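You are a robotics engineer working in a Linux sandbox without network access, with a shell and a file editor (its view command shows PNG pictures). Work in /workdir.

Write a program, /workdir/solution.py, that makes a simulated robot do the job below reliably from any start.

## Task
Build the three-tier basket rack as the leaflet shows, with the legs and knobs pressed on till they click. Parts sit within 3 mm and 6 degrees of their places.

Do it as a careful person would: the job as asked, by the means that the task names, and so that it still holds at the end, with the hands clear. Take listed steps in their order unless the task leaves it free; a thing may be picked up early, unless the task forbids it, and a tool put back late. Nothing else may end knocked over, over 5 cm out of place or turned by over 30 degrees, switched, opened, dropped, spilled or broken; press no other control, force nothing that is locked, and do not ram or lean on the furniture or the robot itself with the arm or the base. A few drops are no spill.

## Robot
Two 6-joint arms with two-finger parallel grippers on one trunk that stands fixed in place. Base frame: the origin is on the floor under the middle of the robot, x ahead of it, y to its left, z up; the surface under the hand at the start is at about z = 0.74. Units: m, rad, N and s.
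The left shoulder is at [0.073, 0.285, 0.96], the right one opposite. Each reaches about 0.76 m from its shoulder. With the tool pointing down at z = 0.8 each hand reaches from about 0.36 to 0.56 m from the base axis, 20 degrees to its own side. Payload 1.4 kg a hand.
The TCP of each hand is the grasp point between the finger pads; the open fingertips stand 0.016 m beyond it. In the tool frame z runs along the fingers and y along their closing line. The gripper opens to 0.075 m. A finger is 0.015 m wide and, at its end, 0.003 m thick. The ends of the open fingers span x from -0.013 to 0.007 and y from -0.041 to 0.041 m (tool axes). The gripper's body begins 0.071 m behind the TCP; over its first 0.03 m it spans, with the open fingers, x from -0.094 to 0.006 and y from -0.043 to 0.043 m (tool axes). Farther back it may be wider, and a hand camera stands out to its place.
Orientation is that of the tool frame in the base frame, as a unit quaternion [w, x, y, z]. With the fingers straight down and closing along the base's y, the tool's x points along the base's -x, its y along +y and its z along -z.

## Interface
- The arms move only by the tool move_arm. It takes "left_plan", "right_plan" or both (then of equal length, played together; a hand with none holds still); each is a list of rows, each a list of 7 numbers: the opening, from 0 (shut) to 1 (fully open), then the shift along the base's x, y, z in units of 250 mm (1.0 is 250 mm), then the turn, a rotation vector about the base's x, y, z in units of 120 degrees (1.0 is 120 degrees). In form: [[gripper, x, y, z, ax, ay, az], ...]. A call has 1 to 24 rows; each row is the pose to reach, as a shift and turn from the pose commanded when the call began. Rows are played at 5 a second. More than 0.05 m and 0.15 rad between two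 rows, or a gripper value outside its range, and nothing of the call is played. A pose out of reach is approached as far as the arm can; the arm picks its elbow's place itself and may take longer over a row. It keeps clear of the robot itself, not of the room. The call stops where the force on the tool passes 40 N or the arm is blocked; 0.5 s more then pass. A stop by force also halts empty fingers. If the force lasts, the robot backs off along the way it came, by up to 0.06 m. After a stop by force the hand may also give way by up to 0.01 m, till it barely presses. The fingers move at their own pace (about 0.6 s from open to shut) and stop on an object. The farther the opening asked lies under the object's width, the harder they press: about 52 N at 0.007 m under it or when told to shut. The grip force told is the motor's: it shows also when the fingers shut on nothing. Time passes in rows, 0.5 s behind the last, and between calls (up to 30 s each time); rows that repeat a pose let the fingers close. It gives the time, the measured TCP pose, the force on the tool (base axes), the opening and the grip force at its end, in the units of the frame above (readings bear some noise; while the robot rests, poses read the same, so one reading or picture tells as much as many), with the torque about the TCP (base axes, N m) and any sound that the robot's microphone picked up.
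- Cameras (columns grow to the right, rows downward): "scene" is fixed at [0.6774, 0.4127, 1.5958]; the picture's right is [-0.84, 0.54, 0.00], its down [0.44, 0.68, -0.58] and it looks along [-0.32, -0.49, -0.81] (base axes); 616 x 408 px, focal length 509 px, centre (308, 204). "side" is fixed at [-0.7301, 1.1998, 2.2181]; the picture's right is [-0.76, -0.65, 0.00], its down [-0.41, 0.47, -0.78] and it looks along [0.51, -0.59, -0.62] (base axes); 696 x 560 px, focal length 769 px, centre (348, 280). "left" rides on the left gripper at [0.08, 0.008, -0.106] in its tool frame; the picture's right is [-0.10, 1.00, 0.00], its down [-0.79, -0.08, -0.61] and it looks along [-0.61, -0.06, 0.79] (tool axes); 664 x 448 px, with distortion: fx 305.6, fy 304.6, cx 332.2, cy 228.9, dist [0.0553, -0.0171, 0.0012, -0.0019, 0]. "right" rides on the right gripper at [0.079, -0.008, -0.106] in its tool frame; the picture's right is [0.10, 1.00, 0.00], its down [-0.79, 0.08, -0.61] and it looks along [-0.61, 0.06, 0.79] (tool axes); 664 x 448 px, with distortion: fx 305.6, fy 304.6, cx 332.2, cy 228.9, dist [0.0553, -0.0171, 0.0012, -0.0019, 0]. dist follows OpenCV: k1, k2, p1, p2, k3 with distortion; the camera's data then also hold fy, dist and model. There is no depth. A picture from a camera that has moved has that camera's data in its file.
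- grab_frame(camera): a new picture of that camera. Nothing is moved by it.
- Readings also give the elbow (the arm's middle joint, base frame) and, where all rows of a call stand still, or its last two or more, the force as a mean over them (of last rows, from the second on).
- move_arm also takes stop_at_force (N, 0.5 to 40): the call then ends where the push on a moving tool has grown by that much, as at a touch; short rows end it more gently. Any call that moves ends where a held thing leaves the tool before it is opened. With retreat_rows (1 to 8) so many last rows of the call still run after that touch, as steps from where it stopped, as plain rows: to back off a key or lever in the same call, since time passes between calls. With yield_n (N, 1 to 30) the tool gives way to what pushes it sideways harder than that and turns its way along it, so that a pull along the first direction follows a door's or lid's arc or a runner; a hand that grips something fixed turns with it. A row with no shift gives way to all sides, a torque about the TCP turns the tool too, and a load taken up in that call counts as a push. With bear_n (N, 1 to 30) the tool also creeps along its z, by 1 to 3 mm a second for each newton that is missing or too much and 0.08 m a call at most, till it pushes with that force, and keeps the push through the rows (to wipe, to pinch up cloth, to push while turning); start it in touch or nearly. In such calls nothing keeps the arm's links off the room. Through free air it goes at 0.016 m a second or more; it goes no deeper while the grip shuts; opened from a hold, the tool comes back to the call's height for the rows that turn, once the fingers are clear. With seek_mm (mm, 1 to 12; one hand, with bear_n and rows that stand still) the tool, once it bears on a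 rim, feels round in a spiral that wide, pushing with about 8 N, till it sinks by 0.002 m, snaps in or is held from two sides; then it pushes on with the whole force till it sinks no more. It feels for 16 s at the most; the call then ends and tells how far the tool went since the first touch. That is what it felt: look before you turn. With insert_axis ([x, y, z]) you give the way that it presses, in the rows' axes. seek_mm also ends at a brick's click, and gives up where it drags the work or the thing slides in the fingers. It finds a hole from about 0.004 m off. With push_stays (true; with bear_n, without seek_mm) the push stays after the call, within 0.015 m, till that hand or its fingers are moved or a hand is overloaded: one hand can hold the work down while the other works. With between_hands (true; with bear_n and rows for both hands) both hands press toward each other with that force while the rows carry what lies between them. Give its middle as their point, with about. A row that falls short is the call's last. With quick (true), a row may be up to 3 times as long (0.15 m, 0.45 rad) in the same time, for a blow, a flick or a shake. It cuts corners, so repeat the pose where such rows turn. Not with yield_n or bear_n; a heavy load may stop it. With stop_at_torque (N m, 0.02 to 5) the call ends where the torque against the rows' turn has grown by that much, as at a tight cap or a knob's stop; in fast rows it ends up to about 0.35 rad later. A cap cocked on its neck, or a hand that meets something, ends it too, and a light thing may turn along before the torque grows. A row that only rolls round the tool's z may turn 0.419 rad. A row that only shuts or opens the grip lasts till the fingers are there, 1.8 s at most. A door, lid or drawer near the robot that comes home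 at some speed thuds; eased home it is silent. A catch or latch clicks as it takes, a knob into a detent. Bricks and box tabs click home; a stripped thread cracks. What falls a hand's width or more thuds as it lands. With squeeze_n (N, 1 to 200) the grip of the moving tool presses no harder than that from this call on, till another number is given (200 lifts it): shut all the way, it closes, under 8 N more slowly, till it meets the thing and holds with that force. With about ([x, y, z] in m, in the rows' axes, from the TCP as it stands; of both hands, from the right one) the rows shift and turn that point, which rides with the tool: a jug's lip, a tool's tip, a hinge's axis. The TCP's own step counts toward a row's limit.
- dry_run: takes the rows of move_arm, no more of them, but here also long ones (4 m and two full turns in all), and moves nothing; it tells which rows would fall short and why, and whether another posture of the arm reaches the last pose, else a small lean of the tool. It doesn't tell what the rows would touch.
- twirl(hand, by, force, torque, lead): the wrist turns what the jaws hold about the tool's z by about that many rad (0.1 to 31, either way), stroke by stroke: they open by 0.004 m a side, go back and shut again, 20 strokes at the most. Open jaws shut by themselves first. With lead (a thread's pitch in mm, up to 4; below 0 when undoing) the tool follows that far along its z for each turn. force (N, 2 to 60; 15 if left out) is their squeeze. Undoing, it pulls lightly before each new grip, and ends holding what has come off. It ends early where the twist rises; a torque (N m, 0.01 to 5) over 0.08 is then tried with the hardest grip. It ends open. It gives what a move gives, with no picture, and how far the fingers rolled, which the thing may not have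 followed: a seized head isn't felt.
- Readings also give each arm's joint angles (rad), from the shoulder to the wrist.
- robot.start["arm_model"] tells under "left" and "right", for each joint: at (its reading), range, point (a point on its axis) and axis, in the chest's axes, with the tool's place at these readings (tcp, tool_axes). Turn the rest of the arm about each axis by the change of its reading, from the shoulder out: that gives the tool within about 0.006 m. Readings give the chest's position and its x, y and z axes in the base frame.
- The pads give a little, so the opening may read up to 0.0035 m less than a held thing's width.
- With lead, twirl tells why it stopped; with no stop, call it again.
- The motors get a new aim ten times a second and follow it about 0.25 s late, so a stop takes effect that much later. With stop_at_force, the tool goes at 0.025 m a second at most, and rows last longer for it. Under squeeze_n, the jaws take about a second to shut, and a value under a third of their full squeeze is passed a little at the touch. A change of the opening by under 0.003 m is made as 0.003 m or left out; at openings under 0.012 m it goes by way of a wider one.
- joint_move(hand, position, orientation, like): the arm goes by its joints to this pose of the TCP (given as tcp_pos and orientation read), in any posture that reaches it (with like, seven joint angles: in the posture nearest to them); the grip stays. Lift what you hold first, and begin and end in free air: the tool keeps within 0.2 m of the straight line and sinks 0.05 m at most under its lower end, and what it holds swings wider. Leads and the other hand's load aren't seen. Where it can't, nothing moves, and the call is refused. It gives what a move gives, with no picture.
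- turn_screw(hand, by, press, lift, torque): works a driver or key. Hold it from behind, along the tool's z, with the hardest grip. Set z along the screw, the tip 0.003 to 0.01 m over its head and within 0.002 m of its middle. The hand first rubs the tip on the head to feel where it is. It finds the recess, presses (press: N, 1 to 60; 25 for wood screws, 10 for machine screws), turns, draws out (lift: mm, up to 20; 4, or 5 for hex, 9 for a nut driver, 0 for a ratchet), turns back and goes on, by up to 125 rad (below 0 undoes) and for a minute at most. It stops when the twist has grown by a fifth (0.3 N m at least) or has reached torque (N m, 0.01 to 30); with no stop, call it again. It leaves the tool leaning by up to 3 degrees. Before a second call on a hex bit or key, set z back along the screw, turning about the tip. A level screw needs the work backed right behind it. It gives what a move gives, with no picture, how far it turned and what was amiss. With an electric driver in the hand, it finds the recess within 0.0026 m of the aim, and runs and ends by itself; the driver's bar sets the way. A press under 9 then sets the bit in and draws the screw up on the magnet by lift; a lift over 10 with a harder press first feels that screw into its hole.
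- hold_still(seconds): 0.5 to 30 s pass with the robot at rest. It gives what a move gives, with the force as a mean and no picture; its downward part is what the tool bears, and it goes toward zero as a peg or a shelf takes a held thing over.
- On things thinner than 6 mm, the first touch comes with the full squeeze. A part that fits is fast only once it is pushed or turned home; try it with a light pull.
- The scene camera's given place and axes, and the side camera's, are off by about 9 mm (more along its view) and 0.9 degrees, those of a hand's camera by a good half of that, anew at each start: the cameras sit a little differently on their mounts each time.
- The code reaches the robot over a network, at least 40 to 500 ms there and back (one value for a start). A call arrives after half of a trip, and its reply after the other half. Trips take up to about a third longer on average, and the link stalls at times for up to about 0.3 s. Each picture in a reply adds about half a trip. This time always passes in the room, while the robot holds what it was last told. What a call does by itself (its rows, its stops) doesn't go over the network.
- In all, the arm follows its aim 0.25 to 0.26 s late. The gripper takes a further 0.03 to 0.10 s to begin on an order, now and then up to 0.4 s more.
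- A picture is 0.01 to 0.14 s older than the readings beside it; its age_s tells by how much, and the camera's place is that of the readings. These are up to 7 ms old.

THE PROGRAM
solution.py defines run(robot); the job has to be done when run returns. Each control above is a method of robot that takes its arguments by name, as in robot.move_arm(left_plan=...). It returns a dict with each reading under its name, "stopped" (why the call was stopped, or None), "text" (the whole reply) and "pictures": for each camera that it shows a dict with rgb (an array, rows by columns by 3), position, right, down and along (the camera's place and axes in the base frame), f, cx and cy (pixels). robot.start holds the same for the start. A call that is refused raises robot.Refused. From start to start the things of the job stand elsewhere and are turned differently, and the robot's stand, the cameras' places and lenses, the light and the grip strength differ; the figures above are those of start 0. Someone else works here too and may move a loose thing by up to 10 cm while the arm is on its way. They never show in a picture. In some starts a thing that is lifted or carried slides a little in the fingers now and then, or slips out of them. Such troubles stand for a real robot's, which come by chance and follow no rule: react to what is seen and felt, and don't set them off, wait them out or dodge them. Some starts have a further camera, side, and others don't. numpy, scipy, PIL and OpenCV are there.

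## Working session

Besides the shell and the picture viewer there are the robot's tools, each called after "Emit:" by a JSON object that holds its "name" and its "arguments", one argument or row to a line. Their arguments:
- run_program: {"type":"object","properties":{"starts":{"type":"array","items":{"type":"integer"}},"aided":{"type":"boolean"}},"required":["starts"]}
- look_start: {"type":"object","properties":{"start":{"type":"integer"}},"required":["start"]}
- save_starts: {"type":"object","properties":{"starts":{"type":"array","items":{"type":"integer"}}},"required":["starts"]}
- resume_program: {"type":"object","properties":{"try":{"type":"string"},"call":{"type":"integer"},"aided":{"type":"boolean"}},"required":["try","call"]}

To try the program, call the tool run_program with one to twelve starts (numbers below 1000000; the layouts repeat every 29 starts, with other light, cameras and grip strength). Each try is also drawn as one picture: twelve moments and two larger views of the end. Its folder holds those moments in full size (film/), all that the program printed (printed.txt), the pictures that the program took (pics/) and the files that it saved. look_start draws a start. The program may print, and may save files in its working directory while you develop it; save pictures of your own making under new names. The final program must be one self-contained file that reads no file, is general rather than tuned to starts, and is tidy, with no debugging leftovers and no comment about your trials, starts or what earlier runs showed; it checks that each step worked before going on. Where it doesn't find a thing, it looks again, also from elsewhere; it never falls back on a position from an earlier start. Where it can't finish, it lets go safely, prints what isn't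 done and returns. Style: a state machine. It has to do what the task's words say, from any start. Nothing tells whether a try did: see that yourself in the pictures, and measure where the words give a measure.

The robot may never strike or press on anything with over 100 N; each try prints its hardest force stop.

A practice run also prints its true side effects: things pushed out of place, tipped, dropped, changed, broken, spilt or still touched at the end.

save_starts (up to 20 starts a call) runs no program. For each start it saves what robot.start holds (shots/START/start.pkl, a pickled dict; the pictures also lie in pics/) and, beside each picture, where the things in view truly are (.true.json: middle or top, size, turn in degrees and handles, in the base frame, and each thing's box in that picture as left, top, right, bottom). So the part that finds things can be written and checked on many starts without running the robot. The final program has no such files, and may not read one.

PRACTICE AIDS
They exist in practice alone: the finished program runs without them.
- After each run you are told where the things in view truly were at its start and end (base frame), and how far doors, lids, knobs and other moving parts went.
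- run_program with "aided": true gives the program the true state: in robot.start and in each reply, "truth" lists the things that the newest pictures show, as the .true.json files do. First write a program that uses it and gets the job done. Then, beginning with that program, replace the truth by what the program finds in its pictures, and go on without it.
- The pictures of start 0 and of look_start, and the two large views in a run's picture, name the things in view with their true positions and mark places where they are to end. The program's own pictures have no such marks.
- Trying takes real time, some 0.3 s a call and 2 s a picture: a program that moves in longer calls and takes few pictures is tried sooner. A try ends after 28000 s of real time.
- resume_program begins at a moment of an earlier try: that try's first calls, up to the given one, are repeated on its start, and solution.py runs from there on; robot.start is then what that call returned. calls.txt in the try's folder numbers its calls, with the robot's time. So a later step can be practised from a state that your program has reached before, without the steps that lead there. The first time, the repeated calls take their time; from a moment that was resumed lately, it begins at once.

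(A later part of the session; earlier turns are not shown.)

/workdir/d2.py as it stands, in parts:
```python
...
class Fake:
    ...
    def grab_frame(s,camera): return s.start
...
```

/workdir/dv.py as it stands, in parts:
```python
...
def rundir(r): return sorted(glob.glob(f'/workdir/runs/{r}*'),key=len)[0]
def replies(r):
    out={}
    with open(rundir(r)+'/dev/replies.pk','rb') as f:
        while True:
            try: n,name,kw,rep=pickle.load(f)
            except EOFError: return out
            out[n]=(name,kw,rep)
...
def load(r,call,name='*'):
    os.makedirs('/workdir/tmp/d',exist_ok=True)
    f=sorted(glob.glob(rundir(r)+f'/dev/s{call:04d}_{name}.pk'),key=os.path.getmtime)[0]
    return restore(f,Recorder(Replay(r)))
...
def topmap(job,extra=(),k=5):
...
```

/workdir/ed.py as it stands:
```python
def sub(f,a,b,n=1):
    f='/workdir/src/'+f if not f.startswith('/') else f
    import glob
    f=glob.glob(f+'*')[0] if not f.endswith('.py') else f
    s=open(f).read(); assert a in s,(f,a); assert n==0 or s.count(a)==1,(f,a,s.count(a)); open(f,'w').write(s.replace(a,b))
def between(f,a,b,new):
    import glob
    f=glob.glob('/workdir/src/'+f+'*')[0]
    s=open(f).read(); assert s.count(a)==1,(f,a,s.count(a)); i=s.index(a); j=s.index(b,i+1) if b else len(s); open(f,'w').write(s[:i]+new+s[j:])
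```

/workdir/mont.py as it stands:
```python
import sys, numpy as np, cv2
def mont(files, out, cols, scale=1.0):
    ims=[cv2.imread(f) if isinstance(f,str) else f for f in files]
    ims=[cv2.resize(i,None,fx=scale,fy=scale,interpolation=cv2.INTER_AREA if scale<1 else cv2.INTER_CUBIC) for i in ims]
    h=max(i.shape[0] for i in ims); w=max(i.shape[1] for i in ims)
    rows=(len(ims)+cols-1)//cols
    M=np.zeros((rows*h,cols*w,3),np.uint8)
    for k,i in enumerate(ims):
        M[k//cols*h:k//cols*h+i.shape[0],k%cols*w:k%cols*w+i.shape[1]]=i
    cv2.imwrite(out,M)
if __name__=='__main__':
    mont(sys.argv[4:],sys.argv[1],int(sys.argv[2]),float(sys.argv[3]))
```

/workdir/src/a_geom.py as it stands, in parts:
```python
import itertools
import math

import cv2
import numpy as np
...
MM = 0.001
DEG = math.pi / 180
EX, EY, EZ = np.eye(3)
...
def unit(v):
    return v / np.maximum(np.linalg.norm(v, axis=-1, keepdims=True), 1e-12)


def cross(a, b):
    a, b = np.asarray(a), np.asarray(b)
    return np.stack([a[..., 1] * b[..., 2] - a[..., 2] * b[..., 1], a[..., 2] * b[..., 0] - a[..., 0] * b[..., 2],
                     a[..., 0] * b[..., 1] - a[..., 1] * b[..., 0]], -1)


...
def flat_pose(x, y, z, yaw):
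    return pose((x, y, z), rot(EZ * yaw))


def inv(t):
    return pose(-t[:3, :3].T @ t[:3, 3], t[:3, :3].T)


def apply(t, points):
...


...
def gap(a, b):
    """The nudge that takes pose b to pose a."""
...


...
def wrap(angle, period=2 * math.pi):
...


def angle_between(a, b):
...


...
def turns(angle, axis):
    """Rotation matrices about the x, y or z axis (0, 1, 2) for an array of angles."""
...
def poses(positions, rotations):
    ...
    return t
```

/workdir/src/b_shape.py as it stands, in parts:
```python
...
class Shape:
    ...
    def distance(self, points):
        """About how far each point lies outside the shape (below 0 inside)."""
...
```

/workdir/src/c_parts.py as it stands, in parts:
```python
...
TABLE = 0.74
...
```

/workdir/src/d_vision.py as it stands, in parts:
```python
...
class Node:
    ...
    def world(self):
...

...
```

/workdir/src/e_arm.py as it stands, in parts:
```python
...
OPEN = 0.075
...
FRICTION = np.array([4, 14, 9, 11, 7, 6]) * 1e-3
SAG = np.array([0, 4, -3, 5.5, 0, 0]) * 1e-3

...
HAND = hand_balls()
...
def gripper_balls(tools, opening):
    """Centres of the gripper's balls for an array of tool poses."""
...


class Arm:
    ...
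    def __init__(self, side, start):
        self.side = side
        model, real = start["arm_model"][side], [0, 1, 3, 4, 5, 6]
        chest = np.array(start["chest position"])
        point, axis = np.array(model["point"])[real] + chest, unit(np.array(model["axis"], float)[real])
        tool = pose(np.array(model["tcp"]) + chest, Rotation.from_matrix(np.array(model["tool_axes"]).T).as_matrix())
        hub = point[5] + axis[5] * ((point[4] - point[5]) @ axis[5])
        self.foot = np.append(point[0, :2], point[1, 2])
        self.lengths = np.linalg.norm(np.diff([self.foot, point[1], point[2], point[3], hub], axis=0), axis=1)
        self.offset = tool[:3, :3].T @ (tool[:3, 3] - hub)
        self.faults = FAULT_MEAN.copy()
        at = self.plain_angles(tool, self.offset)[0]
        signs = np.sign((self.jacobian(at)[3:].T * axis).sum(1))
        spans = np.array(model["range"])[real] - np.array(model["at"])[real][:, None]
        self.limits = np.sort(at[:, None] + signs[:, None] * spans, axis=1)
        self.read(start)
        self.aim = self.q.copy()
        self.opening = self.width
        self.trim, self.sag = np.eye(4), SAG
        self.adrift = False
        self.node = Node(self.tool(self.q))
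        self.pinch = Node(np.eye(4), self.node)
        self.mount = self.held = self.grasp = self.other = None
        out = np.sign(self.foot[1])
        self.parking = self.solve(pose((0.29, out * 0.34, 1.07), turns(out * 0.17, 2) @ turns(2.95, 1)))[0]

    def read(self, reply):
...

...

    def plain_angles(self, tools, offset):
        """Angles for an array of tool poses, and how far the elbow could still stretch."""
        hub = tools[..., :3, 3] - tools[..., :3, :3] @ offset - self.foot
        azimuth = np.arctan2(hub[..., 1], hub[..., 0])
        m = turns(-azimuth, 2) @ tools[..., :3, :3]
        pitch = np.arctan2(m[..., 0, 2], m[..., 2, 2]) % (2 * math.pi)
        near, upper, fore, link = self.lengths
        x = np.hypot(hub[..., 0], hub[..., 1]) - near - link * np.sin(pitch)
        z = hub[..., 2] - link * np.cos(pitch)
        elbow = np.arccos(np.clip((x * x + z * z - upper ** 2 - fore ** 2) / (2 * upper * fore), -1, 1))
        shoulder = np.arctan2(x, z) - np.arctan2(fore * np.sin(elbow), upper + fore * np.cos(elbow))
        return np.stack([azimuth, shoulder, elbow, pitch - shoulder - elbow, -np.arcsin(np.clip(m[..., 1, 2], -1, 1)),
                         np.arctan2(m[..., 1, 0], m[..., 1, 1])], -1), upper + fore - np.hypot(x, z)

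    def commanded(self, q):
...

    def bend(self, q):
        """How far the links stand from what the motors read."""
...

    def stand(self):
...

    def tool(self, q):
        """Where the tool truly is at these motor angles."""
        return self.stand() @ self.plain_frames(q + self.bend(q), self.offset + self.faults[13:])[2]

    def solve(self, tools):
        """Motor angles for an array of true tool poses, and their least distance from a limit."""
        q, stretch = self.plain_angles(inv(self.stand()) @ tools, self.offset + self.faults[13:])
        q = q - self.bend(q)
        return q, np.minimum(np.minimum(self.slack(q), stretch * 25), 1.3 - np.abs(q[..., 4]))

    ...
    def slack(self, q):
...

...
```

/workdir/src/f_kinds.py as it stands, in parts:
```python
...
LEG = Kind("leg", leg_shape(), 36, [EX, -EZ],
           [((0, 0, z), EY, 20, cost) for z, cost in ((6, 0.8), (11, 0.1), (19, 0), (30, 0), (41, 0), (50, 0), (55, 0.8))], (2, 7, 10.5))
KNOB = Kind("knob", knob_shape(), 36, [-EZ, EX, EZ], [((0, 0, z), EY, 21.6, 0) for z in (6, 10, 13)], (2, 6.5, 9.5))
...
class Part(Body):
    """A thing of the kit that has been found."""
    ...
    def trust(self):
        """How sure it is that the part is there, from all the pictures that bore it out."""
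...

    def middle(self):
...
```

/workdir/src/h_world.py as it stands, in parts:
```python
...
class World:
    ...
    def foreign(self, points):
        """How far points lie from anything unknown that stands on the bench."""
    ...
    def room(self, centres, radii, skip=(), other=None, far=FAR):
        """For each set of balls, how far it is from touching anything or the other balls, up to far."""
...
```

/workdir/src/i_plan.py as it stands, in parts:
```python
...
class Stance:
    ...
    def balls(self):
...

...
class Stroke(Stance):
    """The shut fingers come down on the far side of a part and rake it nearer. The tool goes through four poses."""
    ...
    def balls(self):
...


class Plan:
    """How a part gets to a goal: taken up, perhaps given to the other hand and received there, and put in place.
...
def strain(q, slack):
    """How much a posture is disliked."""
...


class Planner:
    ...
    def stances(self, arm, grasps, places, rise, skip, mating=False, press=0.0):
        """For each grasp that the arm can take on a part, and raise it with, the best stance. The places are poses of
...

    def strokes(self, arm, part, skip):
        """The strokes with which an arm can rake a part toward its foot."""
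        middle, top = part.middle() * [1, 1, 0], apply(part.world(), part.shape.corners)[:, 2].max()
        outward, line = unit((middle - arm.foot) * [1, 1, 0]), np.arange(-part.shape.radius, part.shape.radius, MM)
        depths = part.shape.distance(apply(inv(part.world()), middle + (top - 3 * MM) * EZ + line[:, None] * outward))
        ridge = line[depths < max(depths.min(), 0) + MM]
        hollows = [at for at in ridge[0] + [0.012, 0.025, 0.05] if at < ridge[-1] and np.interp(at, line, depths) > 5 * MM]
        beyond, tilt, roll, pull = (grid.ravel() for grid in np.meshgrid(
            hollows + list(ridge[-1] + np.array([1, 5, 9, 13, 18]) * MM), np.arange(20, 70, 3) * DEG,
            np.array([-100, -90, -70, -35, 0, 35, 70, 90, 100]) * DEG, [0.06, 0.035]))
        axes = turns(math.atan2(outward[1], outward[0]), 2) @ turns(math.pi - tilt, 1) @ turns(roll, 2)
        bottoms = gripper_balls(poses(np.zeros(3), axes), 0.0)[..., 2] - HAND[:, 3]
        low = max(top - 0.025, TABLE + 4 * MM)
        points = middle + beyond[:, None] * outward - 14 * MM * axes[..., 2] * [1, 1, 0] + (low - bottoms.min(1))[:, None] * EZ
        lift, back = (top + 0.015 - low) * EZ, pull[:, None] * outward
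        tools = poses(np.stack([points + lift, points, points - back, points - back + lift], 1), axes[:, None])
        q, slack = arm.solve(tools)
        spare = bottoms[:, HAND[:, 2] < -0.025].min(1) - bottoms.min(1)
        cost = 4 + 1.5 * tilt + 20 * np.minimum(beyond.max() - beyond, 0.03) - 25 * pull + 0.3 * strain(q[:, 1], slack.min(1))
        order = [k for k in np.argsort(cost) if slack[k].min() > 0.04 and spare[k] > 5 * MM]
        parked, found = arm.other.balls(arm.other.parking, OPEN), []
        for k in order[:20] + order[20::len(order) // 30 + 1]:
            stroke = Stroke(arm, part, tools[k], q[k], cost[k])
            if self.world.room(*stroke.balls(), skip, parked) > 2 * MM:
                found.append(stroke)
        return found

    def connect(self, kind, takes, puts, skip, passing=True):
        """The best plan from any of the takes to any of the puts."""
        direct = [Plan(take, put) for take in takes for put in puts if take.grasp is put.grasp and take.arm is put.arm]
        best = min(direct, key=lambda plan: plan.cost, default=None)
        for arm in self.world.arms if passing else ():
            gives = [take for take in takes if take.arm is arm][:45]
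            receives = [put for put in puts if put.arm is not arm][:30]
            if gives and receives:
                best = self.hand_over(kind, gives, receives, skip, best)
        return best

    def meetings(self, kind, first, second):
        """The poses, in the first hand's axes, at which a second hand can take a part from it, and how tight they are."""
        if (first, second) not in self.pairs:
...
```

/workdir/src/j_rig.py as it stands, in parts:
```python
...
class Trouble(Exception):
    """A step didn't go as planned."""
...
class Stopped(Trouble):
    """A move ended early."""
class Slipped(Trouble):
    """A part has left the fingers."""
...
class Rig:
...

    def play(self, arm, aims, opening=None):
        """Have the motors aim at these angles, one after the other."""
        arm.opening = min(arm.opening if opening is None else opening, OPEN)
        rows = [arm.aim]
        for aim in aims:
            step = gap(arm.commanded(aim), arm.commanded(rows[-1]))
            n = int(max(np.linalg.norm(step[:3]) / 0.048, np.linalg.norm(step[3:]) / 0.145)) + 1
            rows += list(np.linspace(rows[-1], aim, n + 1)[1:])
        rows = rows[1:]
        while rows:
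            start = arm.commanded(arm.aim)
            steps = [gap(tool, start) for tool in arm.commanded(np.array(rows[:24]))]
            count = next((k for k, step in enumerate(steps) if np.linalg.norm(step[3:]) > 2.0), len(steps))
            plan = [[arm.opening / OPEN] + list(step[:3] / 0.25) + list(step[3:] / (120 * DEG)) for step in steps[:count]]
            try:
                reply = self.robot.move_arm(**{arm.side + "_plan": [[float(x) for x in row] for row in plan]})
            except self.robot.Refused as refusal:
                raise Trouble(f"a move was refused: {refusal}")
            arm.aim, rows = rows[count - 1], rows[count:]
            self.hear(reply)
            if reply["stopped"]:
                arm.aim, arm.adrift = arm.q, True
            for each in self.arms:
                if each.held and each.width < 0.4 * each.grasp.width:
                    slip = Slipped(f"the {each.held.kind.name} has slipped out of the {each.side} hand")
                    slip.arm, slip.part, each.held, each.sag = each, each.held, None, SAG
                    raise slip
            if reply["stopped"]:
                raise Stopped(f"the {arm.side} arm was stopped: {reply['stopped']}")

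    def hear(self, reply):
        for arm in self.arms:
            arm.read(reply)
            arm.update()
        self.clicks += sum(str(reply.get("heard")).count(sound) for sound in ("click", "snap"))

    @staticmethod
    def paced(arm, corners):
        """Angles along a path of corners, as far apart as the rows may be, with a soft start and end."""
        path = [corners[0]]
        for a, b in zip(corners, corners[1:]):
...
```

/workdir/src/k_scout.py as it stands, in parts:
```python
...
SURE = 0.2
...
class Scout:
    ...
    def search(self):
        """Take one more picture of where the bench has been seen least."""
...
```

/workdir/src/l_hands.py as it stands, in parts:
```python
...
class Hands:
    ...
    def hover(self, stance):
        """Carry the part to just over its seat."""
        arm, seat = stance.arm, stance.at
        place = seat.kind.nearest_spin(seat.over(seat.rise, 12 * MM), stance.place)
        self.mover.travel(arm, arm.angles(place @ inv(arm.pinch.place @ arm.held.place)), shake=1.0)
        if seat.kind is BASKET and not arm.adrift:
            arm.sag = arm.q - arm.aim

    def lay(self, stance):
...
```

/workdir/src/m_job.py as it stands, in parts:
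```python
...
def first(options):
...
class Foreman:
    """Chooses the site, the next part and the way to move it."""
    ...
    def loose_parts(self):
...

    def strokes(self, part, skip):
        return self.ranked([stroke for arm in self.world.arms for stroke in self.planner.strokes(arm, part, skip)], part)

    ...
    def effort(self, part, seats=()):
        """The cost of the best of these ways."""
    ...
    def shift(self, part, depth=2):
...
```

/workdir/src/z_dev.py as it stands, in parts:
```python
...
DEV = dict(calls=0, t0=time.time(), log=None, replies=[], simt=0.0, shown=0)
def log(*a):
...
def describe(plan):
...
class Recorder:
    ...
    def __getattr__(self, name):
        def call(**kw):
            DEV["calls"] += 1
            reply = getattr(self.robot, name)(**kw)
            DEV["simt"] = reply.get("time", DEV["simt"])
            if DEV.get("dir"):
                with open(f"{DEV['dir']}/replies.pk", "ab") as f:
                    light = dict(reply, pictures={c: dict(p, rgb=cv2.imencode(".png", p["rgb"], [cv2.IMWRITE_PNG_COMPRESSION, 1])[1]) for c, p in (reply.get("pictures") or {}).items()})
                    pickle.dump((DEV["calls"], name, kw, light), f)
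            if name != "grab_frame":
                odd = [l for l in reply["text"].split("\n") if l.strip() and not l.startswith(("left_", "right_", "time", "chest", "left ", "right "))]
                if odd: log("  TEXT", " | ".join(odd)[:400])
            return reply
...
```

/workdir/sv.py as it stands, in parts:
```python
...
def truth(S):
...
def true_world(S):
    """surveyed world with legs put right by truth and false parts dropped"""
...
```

```bash
cd /workdir && for d in runs/024*; do grep -H "PLAN RAKE\|raked\|PRINT" $d/log.txt | sed 's/runs.024_start//; s/.log.txt//; s/  */ /g' | grep -v "^30\|^43\|is built" | cut -c1-150; done; cat > t21.py <<'EOF'
exec(open('sv.py').read())
job=true_world(1); W=job.world; W.parts=[]; W.unknown[:]=False; W.field=None; F=job.foreman
arm=W.arms[0]
for kind,rests in ((LEG,[0]),(KNOB,[0,1])):
  for ri in rests:
    rest=kind.rests[ri]; y0=math.atan2(rest[1,2],rest[0,2])
    out=[]
    for rel in range(0,181,15) if abs(rest[2,2])<.5 else [0]:
        best=0
        for r in np.arange(0.58,0.74,0.005):
            az=-0.3; c=arm.foot[:2]+r*np.array([math.cos(az),math.sin(az)])
            p=Part(kind,'white',flat_pose(*c,TABLE,az+rel*DEG-y0)@rest)
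            s=F.planner.stances(arm,kind.grasps,p.place@kind.spins,0.02,[p])
            if s and s[0].cost<4: best=r; b=s[0]
        out.append(f'{rel}:{best:.3f}(t{angle_between(-EZ,b.tool[:3,2])/DEG:.0f},r{b.q[5]/DEG:.0f},s{b.q[4]/DEG:.0f})')
    print(kind.name,ri,' '.join(out))
print(arm.lengths,arm.offset,arm.limits)
for S in range(29):
    T=truth(S); o=[]
    for t in T:
        if t['name']=='rack leg':
            c=np.array(t['centre'][:2]); v=min((c-a.foot[:2] for a in W.arms),key=np.linalg.norm); r=np.linalg.norm(v)
            if r>0.62: o.append(f"{r:.3f}/{abs(wrap(t['yaw']*DEG-math.atan2(v[1],v[0])))/DEG:.0f}")
    if o: print(S,o)
EOF
python3 t21.py
```

```text
31:[111 295s 49c] PRINT the leg has slid in the fingers
31:[182 475s 62c] PRINT there is no room to grip the leg that way
31:[331 820s 78c] PRINT the leg can't be made out where it was
33:[217 506s 43c] PRINT there is no room to grip the knob that way
33:[435 1011s 67c] PRINT there is no room to grip the knob that way
33:[435 1011s 67c] PRINT there is no way to bring a black knob to its place
33:[438 1022s 68c] PRINT there is no way to bring a black knob to its place
33:[440 1027s 69c] PRINT there is no way to bring a black knob to its place
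33:[443 1036s 71c] PRINT there is no way to bring a black knob to its place
33:[451 1058s 73c] PRINT there is no way to bring a black knob to its place
33:[453 1066s 74c] PRINT there is no way to bring a black knob to its place
33:[459 1082s 75c] PRINT there is no way to bring a black knob to its place
33:[461 1087s 76c] PRINT there is no way to bring a black knob to its place
33:[464 1097s 77c] PRINT there is no way to bring a black knob to its place
33:[469 1112s 78c] PRINT there is no way to bring a black knob to its place
33:[486 1158s 82c] PRINT there is no room to grip the knob that way
33:[486 1158s 82c] PRINT there is no way to bring a black knob to its place
33:[492 1176s 83c] PRINT there is no way to bring a black knob to its place
33:[494 1182s 83c] PRINT there is no way to bring a black knob to its place
33:[495 1186s 83c] PRINT Not done: black knob, blue cup, blue cup
35:[169 410s 42c] PRINT the basket can't be made out where it was
35:[315 771s 60c] PRINT the fingers didn't get the leg
35:[318 780s 61c] PRINT the leg can't be made out where it was
35:[348 856s 66c] PRINT the leg in the fingers can't be made out
35:[363 889s 69c] PRINT the leg in the fingers can't be made out
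36:[64 147s 25c] PRINT there is no room to grip the leg that way
37:[50 134s 29c] PRINT the leg can't be made out where it was
37:[79 200s 37c] PLAN RAKE cup [ 681. -131.] r c3.7 at[ 720. -120. 773.] tilt41 roll96 pull60 beyond50
37:[85 218s 37c] raked [ 6.41 2.78 11.15 0.45 -2.05 0.16] [ 6. 2.4 -0.6]
37:[87 221s 38c] PLAN RAKE basket [ 730. -462.] r c3.9 at[ 668. -448. 783.] tilt26 roll95 pull60 beyond57
37:[93 237s 38c] raked [ 9.5 -1.65 13.13 -0.72 -2.91 -0.16] [ 6.6 -1.4 0.8]
37:[112 276s 41c] PLAN RAKE leg [697. 7.] l c4.0 at[713. 0. 756.] tilt50 roll-96 pull60 beyond27
37:[117 291s 41c] raked [ 5.83 -2.18 12.56 -0.85 -1.98 0.44] [ 9.5 -5.2 -4. ]
37:[122 304s 42c] PLAN RAKE leg [664. 26.] l c3.6 at[681. 18. 757.] tilt38 roll-95 pull60 beyond27
37:[128 323s 43c] raked [ 8.05 -1.97 11.96 -0.82 -2.06 0.3 ] [ 6.1 -3.7 -1.5]
37:[132 330s 44c] PLAN RAKE leg [630. 54.] l c3.3 at[650. 45. 758.] tilt26 roll-95 pull60 beyond27
37:[137 344s 44c] raked [ 4.93 -3.22 7.22 -0.6 -1.44 0.16] [ 6.4 -2.9 -1.4]
37:[190 459s 52c] PLAN RAKE leg [589. 75.] l c4.0 at[597. 72. 758.] tilt50 roll-32 pull60 beyond18
37:[196 478s 52c] raked [ 2.09 -1.1 1.56 -0.33 -0.49 0.18] [ 6.3 -2.9 -1.1]
37:[459 1080s 81c] PLAN RAKE cup [ 647. -209.] r c3.3 at[ 691. -202. 774.] tilt29 roll95 pull60 beyond51
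37:[466 1098s 81c] raked [ 4.96 1.14 7.42 0.21 -1.59 -0.08] [ 9.1 0.8 -1.7]
39:[140 295s 34c] PRINT there is no room to grip the leg that way
39:[143 304s 35c] PRINT there is no room to grip the leg that way
39:[270 561s 49c] PRINT the leg can't be made out where it was
39:[270 561s 49c] PLAN RAKE leg [596. 103.] l c3.5 at[604. 100. 759.] tilt26 roll-32 pull60 beyond14
39:[275 574s 50c] raked [ 2.07 -0.86 1.22 0.04 -0.53 -0.1 ] [ 6.8 -2.1 -1.7]
39:[280 584s 51c] PLAN RAKE leg [573. 126.] l c3.1 at[595. 119. 759.] tilt20 roll1 pull60 beyond28
39:[286 600s 51c] raked [ 4.74 -2.6 2.84 -0.39 -1.24 -0.07] [ 5.6 -2.3 -0.3]
46:[67 164s 26c] PLAN RAKE leg [655. 363.] l c4.1 at[665. 364. 758.] tilt29 roll-96 pull35 beyond17
46:[73 183s 26c] raked [11.71 2.57 10.87 0.68 -2.67 0.37] [ 9.8 0.3 -2.1]
46:[90 224s 31c] PLAN RAKE leg [630. 355.] l c3.1 at[651. 357. 758.] tilt20 roll-86 pull60 beyond26
46:[96 241s 31c] raked [ 3.21 -0.16 1.99 0.19 -0.84 -0.03] [ 6.8 1. -2. ]
46:[125 306s 34c] PRINT the divider has slid in the fingers
46:[179 421s 37c] PRINT the green basket isn't where it was
46:[199 467s 38c] PRINT the divider has slid in the fingers
46:[217 506s 39c] PRINT the divider has slid in the fingers
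46:[235 545s 40c] PRINT the divider has slid in the fingers
46:[240 556s 41c] PRINT the divider has slid in the fingers
46:[258 595s 42c] PRINT the divider has slid in the fingers
46:[291 679s 53c] PLAN RAKE knob [723. 551.] l c4.3 at[723. 551. 756.] tilt50 roll97 pull60 beyond11
46:[294 690s 53c] PRINT the left arm was stopped: stopped in row 16 (left hand): the force on the tool passed its limit at 43 N (the readings are from
46:[353 840s 67c] PRINT the divider has slid in the fingers
46:[358 852s 68c] PRINT the divider has slid in the fingers
46:[387 914s 70c] PRINT the divider has slid in the fingers
46:[392 926s 70c] PRINT the left hand can't make out the divider
46:[399 943s 71c] PRINT the left hand can't make out the divider
46:[406 961s 71c] PRINT the left hand can't make out the divider
46:[413 977s 71c] PRINT the left hand can't make out the divider
46:[418 992s 72c] PRINT the divider has slid in the fingers
46:[421 999s 72c] PRINT Not done: white divider, white leg, white leg, white leg, white leg, yellow basket, white divider, white leg, white leg, white
52:[63 133s 24c] PLAN RAKE leg [631. 67.] r c4.5 at[654. 82. 756.] tilt47 roll98 pull35 beyond37
52:[68 147s 25c] raked [ 4.71 2.2 8.17 0.59 -1.65 -0.06] [ 6.2 3.5 -2.2]
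52:[73 158s 26c] PLAN RAKE leg [618. 59.] r c4.5 at[628. 66. 757.] tilt41 roll68 pull35 beyond21
52:[79 174s 27c] raked [ 2.62 1.74 4.69 0.22 -0.85 -0.3 ] [ 5.2 3.4 -1.7]
52:[97 215s 32c] PLAN RAKE leg [593. 59.] l c3.1 at[613. 50. 758.] tilt20 roll95 pull60 beyond26
52:[104 235s 33c] raked [ 9.44 -4.36 10.74 -0.93 -2.32 0.11] [ 6.2 -3.1 -0.3]
52:[106 238s 34c] PLAN RAKE knob [ 740. -166.] r c3.9 at[ 758. -162. 756.] tilt47 roll-96 pull60 beyond28
52:[114 259s 34c] raked [ 4.4 0.55 9.8 0.56 -1.94 0.18] [ 5.8 0.6 -2.3]
52:[120 272s 35c] PLAN RAKE leg [748. -74.] r c4.3 at[755. -72. 753.] tilt59 roll-87 pull60 beyond18
52:[127 291s 36c] raked [-0.78 0.87 0.77 0.21 -0.37 0.21] [ 5. 1.6 -3.6]
52:[131 299s 37c] PLAN RAKE leg [753. -76.] r c4.4 at[755. -75. 753.] tilt59 roll-87 pull60 beyond14
52:[136 314s 37c] raked [ 1.76 2.91 6.3 0.42 -1.31 0.45] [ 4.5 1.6 -1.9]
52:[141 326s 38c] PLAN RAKE leg [755. -87.] r c4.4 at[758. -87. 753.] tilt59 roll-87 pull60 beyond14
52:[148 346s 38c] raked [-0.12 0.11 -0.05 0.01 0.05 0.32] [ 4.7 1.5 -3.5]
52:[172 398s 42c] PRINT the divider has slid in the fingers
52:[357 772s 63c] PRINT there is no room to grip the leg that way
52:[405 877s 69c] PRINT there is no room to grip the leg that way
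52:[437 937s 74c] PRINT there is no way to bring a white leg to its place
52:[440 945s 75c] PRINT there is no way to bring a white leg to its place
52:[449 969s 76c] PRINT there is no way to bring a white leg to its place
52:[452 977s 77c] PRINT there is no way to bring a white leg to its place
52:[455 987s 77c] PRINT there is no way to bring a white leg to its place
52:[459 998s 78c] PRINT there is no way to bring a white leg to its place
52:[466 1015s 80c] PRINT there is no way to bring a white leg to its place
52:[468 1019s 81c] PRINT there is no way to bring a white leg to its place
52:[471 1028s 81c] PRINT there is no way to bring a white leg to its place
52:[474 1037s 82c] PRINT there is no way to bring a white leg to its place
52:[477 1046s 83c] PRINT there is no way to bring a white leg to its place
52:[480 1054s 83c] PRINT there is no way to bring a white leg to its place
52:[485 1068s 84c] PRINT there is no way to bring a white leg to its place
52:[488 1077s 85c] PRINT there is no way to bring a white leg to its place
52:[491 1085s 85c] PRINT there is no way to bring a white leg to its place
52:[492 1089s 85c] PRINT Not done: white leg, white leg, red basket, white divider, black knob, black knob, black knob, black knob, blue cup, blue cup
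53:[34 88s 21c] PRINT there is no room to grip the leg that way
53:[98 223s 40c] PLAN RAKE leg [722. 427.] l c3.8 at[739. 430. 757.] tilt47 roll69 pull60 beyond27
53:[104 246s 40c] raked [ 4.62 1.21 6.15 0.11 -1.42 0.19] [ 7.1 1.9 -3. ]
53:[109 256s 42c] PLAN RAKE leg [678. 411.] l c3.4 at[698. 415. 757.] tilt32 roll-84 pull60 beyond27
53:[114 270s 42c] raked [ 4.25 0.13 4.9 0.2 -1.28 0.15] [ 6.6 2.1 -1.7]
53:[119 281s 43c] PLAN RAKE leg [713. 73.] l c4.3 at[743. 62. 755.] tilt53 roll99 pull60 beyond42
53:[124 296s 44c] raked [ 6.6 -3.64 14.79 -0.99 -2.59 0.1 ] [ 9.3 -3. -3.4]
53:[129 308s 45c] PLAN RAKE leg [687. 88.] l c3.8 at[729. 74. 756.] tilt47 roll99 pull60 beyond54
53:[135 327s 46c] raked [ 7.74 -2.78 14.24 -0.84 -2.69 0.06] [ 5.8 -2.3 -1.9]
53:[526 1190s 88c] PRINT there is no room to grip the knob that way
53:[539 1224s 90c] PRINT something lies under the knob
leg 0 0:0.665(t36,r-3,s1) 15:0.655(t36,r-17,s-9) 30:0.635(t36,r-32,s-18) 45:0.620(t36,r-49,s-27) 60:0.610(t13,r110,s-3) 75:0.585(t13,r94,s-7) 90:0.000(t13,r94,s-7) 105:0.585(t13,r-99,s9) 120:0.600(t36,r-112,s36) 135:0.610(t36,r43,s28) 150:0.625(t36,r26,s20) 165:0.640(t36,r11,s11) 180:0.655(t36,r-3,s1)
knob 0 0:0.670(t45,r-3,s1)
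knob 1 0:0.645(t36,r-3,s1) 15:0.640(t36,r-16,s-9) 30:0.625(t36,r-31,s-18) 45:0.605(t36,r-47,s-26) 60:0.600(t36,r109,s-33) 75:0.000(t36,r109,s-33) 90:0.000(t36,r109,s-33) 105:0.000(t36,r109,s-33) 120:0.000(t36,r109,s-33) 135:0.600(t36,r42,s28) 150:0.620(t36,r25,s20) 165:0.635(t36,r11,s11) 180:0.640(t36,r-3,s1)
[0.02 0.26 0.25 0.07] [0.04 0.   0.17] [[-3.02  2.58]
 [-1.54  2.06]
 [-0.21  2.81]
 [-1.3   1.78]
 [-1.54  1.54]
 [-2.06  2.06]]
5 ['0.643/12']
7 ['0.625/41']
8 ['0.696/119']
9 ['0.649/149']
11 ['0.696/173']
14 ['0.654/29']
18 ['0.668/164', '0.629/35', '0.674/47']
20 ['0.668/78', '0.654/155']
23 ['0.693/177', '0.722/120']
24 ['0.672/117', '0.684/168']
25 ['0.645/28']
27 ['0.649/6']
```

```bash
cd /workdir && cat > t22.py <<'EOF'
exec(open('dv.py').read())
fs=sorted(glob.glob(rundir('024_start52')+'/dev/s*_decide.pk'))
for call in (120,437):
    job,_=load('024_start52',call,'decide'); F=job.foreman; W=job.world
    for p in F.loose_parts():
        if p.kind is LEG and p.middle()[0]>0.66:
            for a in W.arms:
                v=(p.middle()-a.stand()[:3,3]*0-a.foot)[:2]; 
                s=F.planner.strokes(a,p,[p]); s2=F.planner.strokes(a,p,F.loose_parts())
                print(call,p.middle()[:2]*1e3//1,a.side,f'r{np.linalg.norm(v):.3f} ang {wrap(math.atan2(p.place[1,2],p.place[0,2])-math.atan2(v[1],v[0]))/DEG:.0f} trust {p.trust():.2f}',len(s),len(s2),a.faults[8:11]*1e3,F.effort(p), W.foreign(p.middle()[None]))
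cv2.imwrite('tmp/a.png',topmap(job))
EOF
python3 t22.py
```

```text
120 [748. -74.] left r0.784 ang -74 trust 1.36 0 0 [-3.74  0.36  2.28] 7.343816274008354 [0.09]
120 [748. -74.] right r0.725 ang -120 trust 1.36 14 34 [ 3.74 -0.36  2.71] 7.343816274008354 [0.09]
120 [725.  71.] left r0.704 ang -177 trust 1.99 0 0 [-3.74  0.36  2.28] 99 [0.11]
120 [725.  71.] right r0.762 ang 135 trust 1.99 0 0 [ 3.74 -0.36  2.71] 99 [0.11]
437 [728.  71.] left r0.706 ang -177 trust 0.00 0 0 [-3.74  0.36  2.28] 99 [0.11]
437 [728.  71.] right r0.765 ang 136 trust 0.00 0 0 [ 3.74 -0.36  2.71] 99 [0.11]
437 [767. -87.] left r0.806 ang -74 trust 0.61 0 0 [-3.74  0.36  2.28] 99 [0.07]
437 [767. -87.] right r0.739 ang -119 trust 0.61 0 0 [ 3.74 -0.36  2.71] 99 [0.07]
```

View /workdir/tmp/a.png

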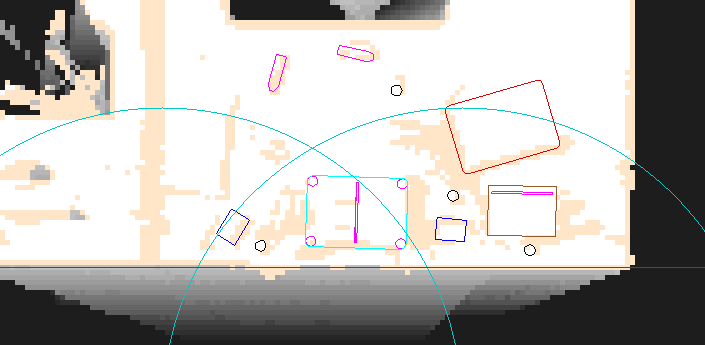

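```bash
cd /workdir && cat > e1.py <<'EOF'
from ed import *
# ---- 1: short rows
sub('a_','import math\n','import math\nimport re\n')
between('j_','    def play(self','    def hear(','''    def play(self, arm, aims, opening=None):
        """Have the motors aim at these angles, one after the other."""
        arm.opening = min(arm.opening if opening is None else opening, OPEN)
        rows = self.rows(arm, np.clip(aims, arm.limits[:, 0] + 0.015, arm.limits[:, 1] - 0.015))
        while rows:
            start = arm.commanded(arm.aim)
            steps = [gap(tool, start) for tool in arm.commanded(np.array(rows[:24]))]
            steps = list(itertools.takewhile(lambda step: np.linalg.norm(step[3:]) < 2.0, steps))
            plan = [[float(x) for x in (arm.opening / OPEN, *step[:3] / 0.25, *step[3:] / (120 * DEG))] for step in steps]
            try:
                reply = self.robot.move_arm(**{arm.side + "_plan": plan})
            except self.robot.Refused as refusal:
                raise Trouble(f"a move was refused: {refusal}")
            short = re.search(r"out of reach\\D*(\\d+)", reply["text"])
            played = max(int(short[1]), 1) if short else len(plan)
            arm.aim, rows = rows[played - 1], rows[played:]
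            self.hear(reply)
            if reply["stopped"] or short:
                arm.aim, arm.adrift = arm.q, True
                rows = self.rows(arm, rows)
            self.feel()
            if reply["stopped"]:
                raise Stopped(f"the {arm.side} arm was stopped: {reply['stopped']}")

    @staticmethod
    def rows(arm, aims):
        """These aims, with more between them wherever a step would be too long for a row."""
        rows, ahead = [arm.aim], list(aims)[::-1]
        while ahead:
            step = gap(arm.commanded(ahead[-1]), arm.commanded(rows[-1]))
            if np.linalg.norm(step[:3]) < 0.048 and np.linalg.norm(step[3:]) < 0.145:
                rows.append(ahead.pop())
            else:
                ahead.append((rows[-1] + ahead[-1]) / 2)
        return rows[1:]

    def feel(self):
        """Check that each hand still has what it took."""
        for arm in self.arms:
            if arm.held and arm.width < 0.4 * arm.grasp.width:
                slip = Slipped(f"the {arm.held.kind.name} has slipped out of the {arm.side} hand")
                slip.arm, slip.part, arm.held, arm.sag = arm, arm.held, None, SAG
                raise slip

''')
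sub('e_','''        self.limits = np.sort(at[:, None] + signs[:, None] * spans, axis=1)
''','''        self.limits = np.sort(at[:, None] + signs[:, None] * spans, axis=1)
        self.limits[2, 0] = 0.11  # a straighter elbow is out of the controller's reach
''')
sub('e_','''        q = q - self.bend(q)
        return q, np.minimum(np.minimum(self.slack(q), stretch * 25), 1.3 - np.abs(q[..., 4]))''','''        q = q - self.bend(q)
        return q, np.minimum(np.minimum(self.slack(q), stretch * 25), 1.3 - np.abs(q[..., 4]))''')
sub('l_','''            arm.sag = arm.q - arm.aim
''','''            arm.sag = np.clip(arm.q - arm.aim, -0.06, 0.06)
''')
sub('l_','''            sag = arm.q - arm.aim
''','''            sag = np.clip(arm.q - arm.aim, -0.06, 0.06)
''')
sub('z_','''"chest", "left ", "right "))]''','''"chest", "left joints", "right joints"))]''')
EOF
python3 e1.py; grep -h "  sag" runs/024_start3[1567]/log.txt | sed 's/.*sag//; s/miss.*//; s/[][]//g' | python3 -c "
import sys,numpy as np
a=np.loadtxt(sys.stdin); print(a.shape); print(np.percentile(a,[0,1,50,99,100],axis=0).round(1))"
python3 - <<'EOF'
exec(open('/workdir/dv.py').read())
R=replies('024_start31'); 
import collections
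c=collections.Counter(l[:28] for n,kw,rep in R.values() for l in rep['text'].split('\n'))
print([k for k in c if not k.startswith(('left_','right_','time'))][:30])
job,_=load('024_start52',120,'decide'); a=job.world.arms[0]; print(a.lengths*1e3,a.offset*1e3,a.foot)
for e in (0.11,0.125,0.157,0.25,0.3): print(e,(a.lengths[1]+a.lengths[2]-math.sqrt(a.lengths[1]**2+a.lengths[2]**2+2*a.lengths[1]*a.lengths[2]*math.cos(e)))*1e3)
EOF
```

```text
(242, 6)
[[ -4.5  -5.7 -17.9  -8.  -12.1  -7.8]
 [ -4.2  -3.6 -16.7  -6.9  -9.2  -6.4]
 [  0.1   4.8   2.2   2.    0.4  -1.3]
 [  3.2  13.1  17.   15.4   9.3   4.3]
 [  4.   20.8  19.4  26.9  11.2   6.4]]
['taken', 'right joints allow a turn ab', 'chest position: [0.0001, -0.', 'chest axes: [[1.0, 0.0, 0.0]', 'left joints allow a turn abo', 'chest position: [0.0, -0.000', 'chest axes: [[1.0, 0.0, 0.00', 'heard: snap']
[ 20.04 263.97 252.18  74.05] [ 43.99   0.07 166.28] [0.06 0.3  0.96]
0.11 0.7800730726363891
0.125 1.0072516723150793
0.157 1.5886765810129155
0.25 4.025067200207455
0.3 5.792770714473372
```

```bash
cd /workdir && cat > e2.py <<'EOF'
from ed import *
sub('e_','''    def plain_angles(self, tools, offset):
        """Angles for an array of tool poses, and how far the elbow could still stretch."""''','''    def plain_angles(self, tools, offset, straightest=0.0):
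        """Angles for an array of tool poses, and how far the elbow could still stretch."""''')
sub('e_','''(2 * upper * fore), -1, 1))''','''(2 * upper * fore), -1, math.cos(straightest)))''')
sub('e_','''self.offset + self.faults[13:])
        q = q - self.bend(q)''','''self.offset + self.faults[13:], STRAIGHTEST + 0.03)
        q = q - self.bend(q)''')
sub('e_','''        self.limits[2, 0] = 0.11  # a straighter elbow is out of the controller's reach
''','''        self.limits[2, 0] = STRAIGHTEST
''')
sub('e_','''SAG = np.array''','''STRAIGHTEST = 0.11
SAG = np.array''')
sub('z_','''"chest", "left joints", "right joints"))]''','''"chest", "left joints", "right joints", "stops so far"))]''')

# ---- 5: strokes
between('i_','    def strokes(self','    def connect(','''    def strokes(self, arm, part, skip):
        """The strokes with which an arm can rake a part toward its foot. A leg that points at the arm and reaches too far
        for that is pushed round by its near end."""
        middle = part.middle() * [1, 1, 0]
        outward = unit((middle - arm.foot) * [1, 1, 0])
        found, along = self.strokes_from(arm, part, middle, outward, skip), part.world()[:3, 2]
        if not found and part.kind is LEG and abs(along @ outward) > 0.8:
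            along = along * np.sign(along @ outward)
            for side in (-1, 1):
                for stroke in self.strokes_from(arm, part, middle - 0.018 * along, side * cross(EZ, along), skip):
                    stroke.cost += 2 + (side * middle[1] < 0)
                    found.append(stroke)
        return found

    def strokes_from(self, arm, part, point, outward, skip):
        """The strokes that come from a direction and cross a part at a point. Fingers that lie flat can only roll a round
        part, and must stop before their tips have passed its top."""
        top, line = apply(part.world(), part.shape.corners)[:, 2].max(), np.arange(-part.shape.radius, part.shape.radius, MM)
        depths = part.shape.distance(apply(inv(part.world()), point + (top - 3 * MM) * EZ + line[:, None] * outward))
        ridge = line[depths < max(depths.min(), 0) + MM]
        hollows = [at for at in ridge[0] + [0.012, 0.025, 0.05] if at < ridge[-1] and np.interp(at, line, depths) > 5 * MM]
        beyond, tilt, roll, pull, dip = (grid.ravel() for grid in np.meshgrid(
            hollows + list(ridge[-1] + np.array([2, 5, 9, 13, 18]) * MM), np.arange(20, 67, 3) * DEG,
            np.array([-100, -90, -70, -35, 0, 35, 70, 90, 100]) * DEG, [0.06, 0.035, 0.016], [0.025, 0.008]))
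        azimuth = math.atan2(*(point - arm.foot)[1::-1])
        axes = turns(azimuth, 2) @ turns(math.pi - tilt, 1) @ turns(roll, 2)
        bottoms = gripper_balls(poses(np.zeros(3), axes), 0.0)[..., 2] - HAND[:, 3]
        low = np.maximum(top - dip, TABLE + 4 * MM)
        points = point + beyond[:, None] * outward - 14 * MM * axes[..., 2] * [1, 1, 0]
        points[:, 2] = low - bottoms[:, HAND[:, 2] > 0].min(1)
        lift, back = (top + 0.015 - low)[:, None] * EZ, pull[:, None] * outward
        tools = poses(np.stack([points + lift, points, points - back, points - back + lift], 1), axes[:, None])
        q, slack = arm.solve(tools)
        ok = (slack.min(1) > 0.04) & (points[:, 2] + bottoms[:, HAND[:, 2] < -0.025].min(1) > np.maximum(low - 6 * MM, TABLE + 7 * MM))
        if ridge[-1] - ridge[0] < 0.025:
            ok &= (tilt < 52 * DEG) | (pull < 2 * (beyond - ridge.mean()) - 6 * MM)
        cost = (4.5 + 1.5 * tilt + 20 * np.minimum(beyond.max() - beyond, 0.03) - 25 * pull - 20 * dip
                + 0.3 * strain(q[:, 1], slack.min(1)))
        order = [k for k in np.argsort(cost) if ok[k]]
        parked, found = arm.other.balls(arm.other.parking, OPEN), []
        for k in order[:20] + order[20::len(order) // 30 + 1]:
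            stroke = Stroke(arm, part, tools[k], q[k], cost[k])
            if self.world.room(*stroke.balls(), skip, parked) > 2 * MM:
                found.append(stroke)
        return found

''')
EOF
python3 e2.py && cat > t22.py <<'EOF'
exec(open('dv.py').read())
for call in (120,437):
    job,_=load('024_start52',call,'decide'); F=job.foreman; W=job.world
    for a in W.arms: a.limits[2,0]=STRAIGHTEST
    for p in F.loose_parts():
        if p.kind is LEG and p.middle()[0]>0.66:
            for a in W.arms:
                v=(p.middle()-a.foot)[:2]; t0=time.time()
                s=sorted(F.planner.strokes(a,p,[p]),key=lambda s:s.cost)
                print(call,p.middle()[:2]*1e3//1,a.side,f'r{np.linalg.norm(v):.3f}',len(s),f'{time.time()-t0:.2f}s')
                for x in s[:2]: x.at=p; describe(Plan(x)); print('    ',(x.tools[2]-x.tools[1])[:3,3]*1e3//1)
EOF
python3 t22.py
```

```text
120 [748. -74.] left r0.784 0 0.02s
120 [748. -74.] right r0.725 20 0.07s
[120 0s 1c] PLAN RAKE leg [748. -74.] r c5.3 at[758. -71. 761.] tilt62 roll-87 pull35 beyond22
     [-34. -11.   0.]
[120 0s 1c] PLAN RAKE leg [748. -74.] r c5.3 at[758. -71. 761.] tilt59 roll-87 pull35 beyond22
     [-34. -11.   0.]
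120 [725.  71.] left r0.704 37 0.12s
[120 0s 1c] PLAN RAKE leg [725.  71.] l c5.7 at[706. 104. 757.] tilt41 roll98 pull60 beyond32
     [-17. -58.   0.]
[120 0s 1c] PLAN RAKE leg [725.  71.] l c5.7 at[706. 104. 756.] tilt41 roll88 pull60 beyond32
     [-17. -58.   0.]
120 [725.  71.] right r0.762 0 0.01s
437 [728.  71.] left r0.706 12 0.05s
[437 0s 1c] PLAN RAKE leg [728.  71.] l c5.0 at[753.  63. 761.] tilt62 roll87 pull60 beyond38
     [-57.  19.   0.]
[437 0s 1c] PLAN RAKE leg [728.  71.] l c5.0 at[753.  63. 761.] tilt62 roll-89 pull60 beyond38
     [-57.  19.   0.]
437 [728.  71.] right r0.765 0 0.01s
437 [767. -87.] left r0.806 0 0.01s
437 [767. -87.] right r0.739 0 0.02s
```

```bash
cd /workdir && cat build.py; ls src old_x 2>/dev/null; python3 - <<'EOF'
import json,glob
f=glob.glob('/workdir/shots/23/pics/*scene*.true.json')[0]
print([t for t in json.load(open(f))['things'] if t['name']=='rack leg'][:2])
EOF
```

```text
import glob,sys,re
args=sys.argv[1:]
src=''.join(open(f).read() for f in sorted(glob.glob('/workdir/src/[a-w]_*.py')))
if args and args[0]=='final':
    import ast
    drop=set()
    for n in ast.walk(ast.parse(src)):
        if isinstance(n,ast.Expr) and isinstance(n.value,ast.Call) and getattr(n.value.func,'id','') in('log','show','describe','checkpoint'):
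            drop|=set(range(n.lineno,n.end_lineno+1))
    src=''.join(l for k,l in enumerate(src.splitlines(True),1) if k not in drop and not l.rstrip().endswith('# DEV'))
    src=re.sub(r'\n{4,}','\n\n\n',src)
else:
    resume=None
    if args: resume=sorted(glob.glob(f'/workdir/runs/{args[0]}*/dev/s{int(args[1]):04d}_*.pk'),key=lambda f:__import__('os').path.getmtime(f))[0]
    src+=open('/workdir/src/z_dev.py').read()+f'\nRESUME={resume!r}\nRESUME_STATE={(args[2] if len(args)>2 else None)!r}\n'
    for f in sorted(glob.glob('/workdir/src/x_*.py')): src+=open(f).read()
    print(resume)
compile(src,'solution.py','exec')
open('/workdir/solution.py','w').write(src)
src:
a_geom.py
b_shape.py
c_parts.py
d_vision.py
e_arm.py
f_kinds.py
g_find.py
h_world.py
i_plan.py
j_rig.py
k_scout.py
l_hands.py
m_job.py
z_dev.py
[{'name': 'rack leg', 'centre': [0.348, 0.109, 0.75], 'size': [0.02, 0.02, 0.072], 'yaw': 91.0, 'tilt': 90, 'foot_top_z': [0.74, 0.76], 'box': [368, 234, 387, 259]}, {'name': 'rack leg', 'centre': [0.719, 0.084, 0.75], 'size': [0.02, 0.02, 0.072], 'yaw': 165.0, 'tilt': 90, 'foot_top_z': [0.74, 0.76], 'box': [210, 281, 242, 293]}]
```

```bash
cd /workdir && cat > src/x_rake.py <<'EOF'


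MODE = int(re.findall(r"start(\d+)", os.getcwd())[-1]) >= 100 if "start" in os.getcwd() else 0
_from = Planner.strokes_from
def strokes_from(self, arm, part, point, outward, skip):
    if MODE and part.kind is LEG and abs(part.world()[:3, 2] @ outward) > 0.8 and np.linalg.norm((point - arm.foot)[:2]) > 0.67: return []
    return _from(self, arm, part, point, outward, skip)
Planner.strokes_from = strokes_from
def plan(self):
    far = [p for p in self.loose_parts() if p.kind is LEG and p.trust() >= SURE and self.effort(p) > 4]
    plan = first(self.shift(p) for p in sorted(far, key=self.effort))
    if not plan or DEV["calls"] > 260:
        log("LEFT", [(p.middle()[:2] * 1e3 // 1, self.effort(p)) for p in far]); raise SystemExit
    return plan
Foreman.plan = plan
_rake = Hands.rake
def tell(self):
    T = self.rig.robot.grab_frame(camera="scene")["truth"]
    T = T["things"] if isinstance(T, dict) else T
    log("TRUE", [(round(t["centre"][0] * 1e3), round(t["centre"][1] * 1e3), round(t["yaw"])) for t in T if t["name"] == "rack leg" and t["centre"][0] > 0.6])
def rake(self, stroke):
    tell(self); _rake(self, stroke); tell(self)
Hands.rake = rake
EOF
python3 build.py; grep -h "cwd\|getcwd" -r src | head -3
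```

```text
None
MODE = int(re.findall(r"start(\d+)", os.getcwd())[-1]) >= 100 if "start" in os.getcwd() else 0
```

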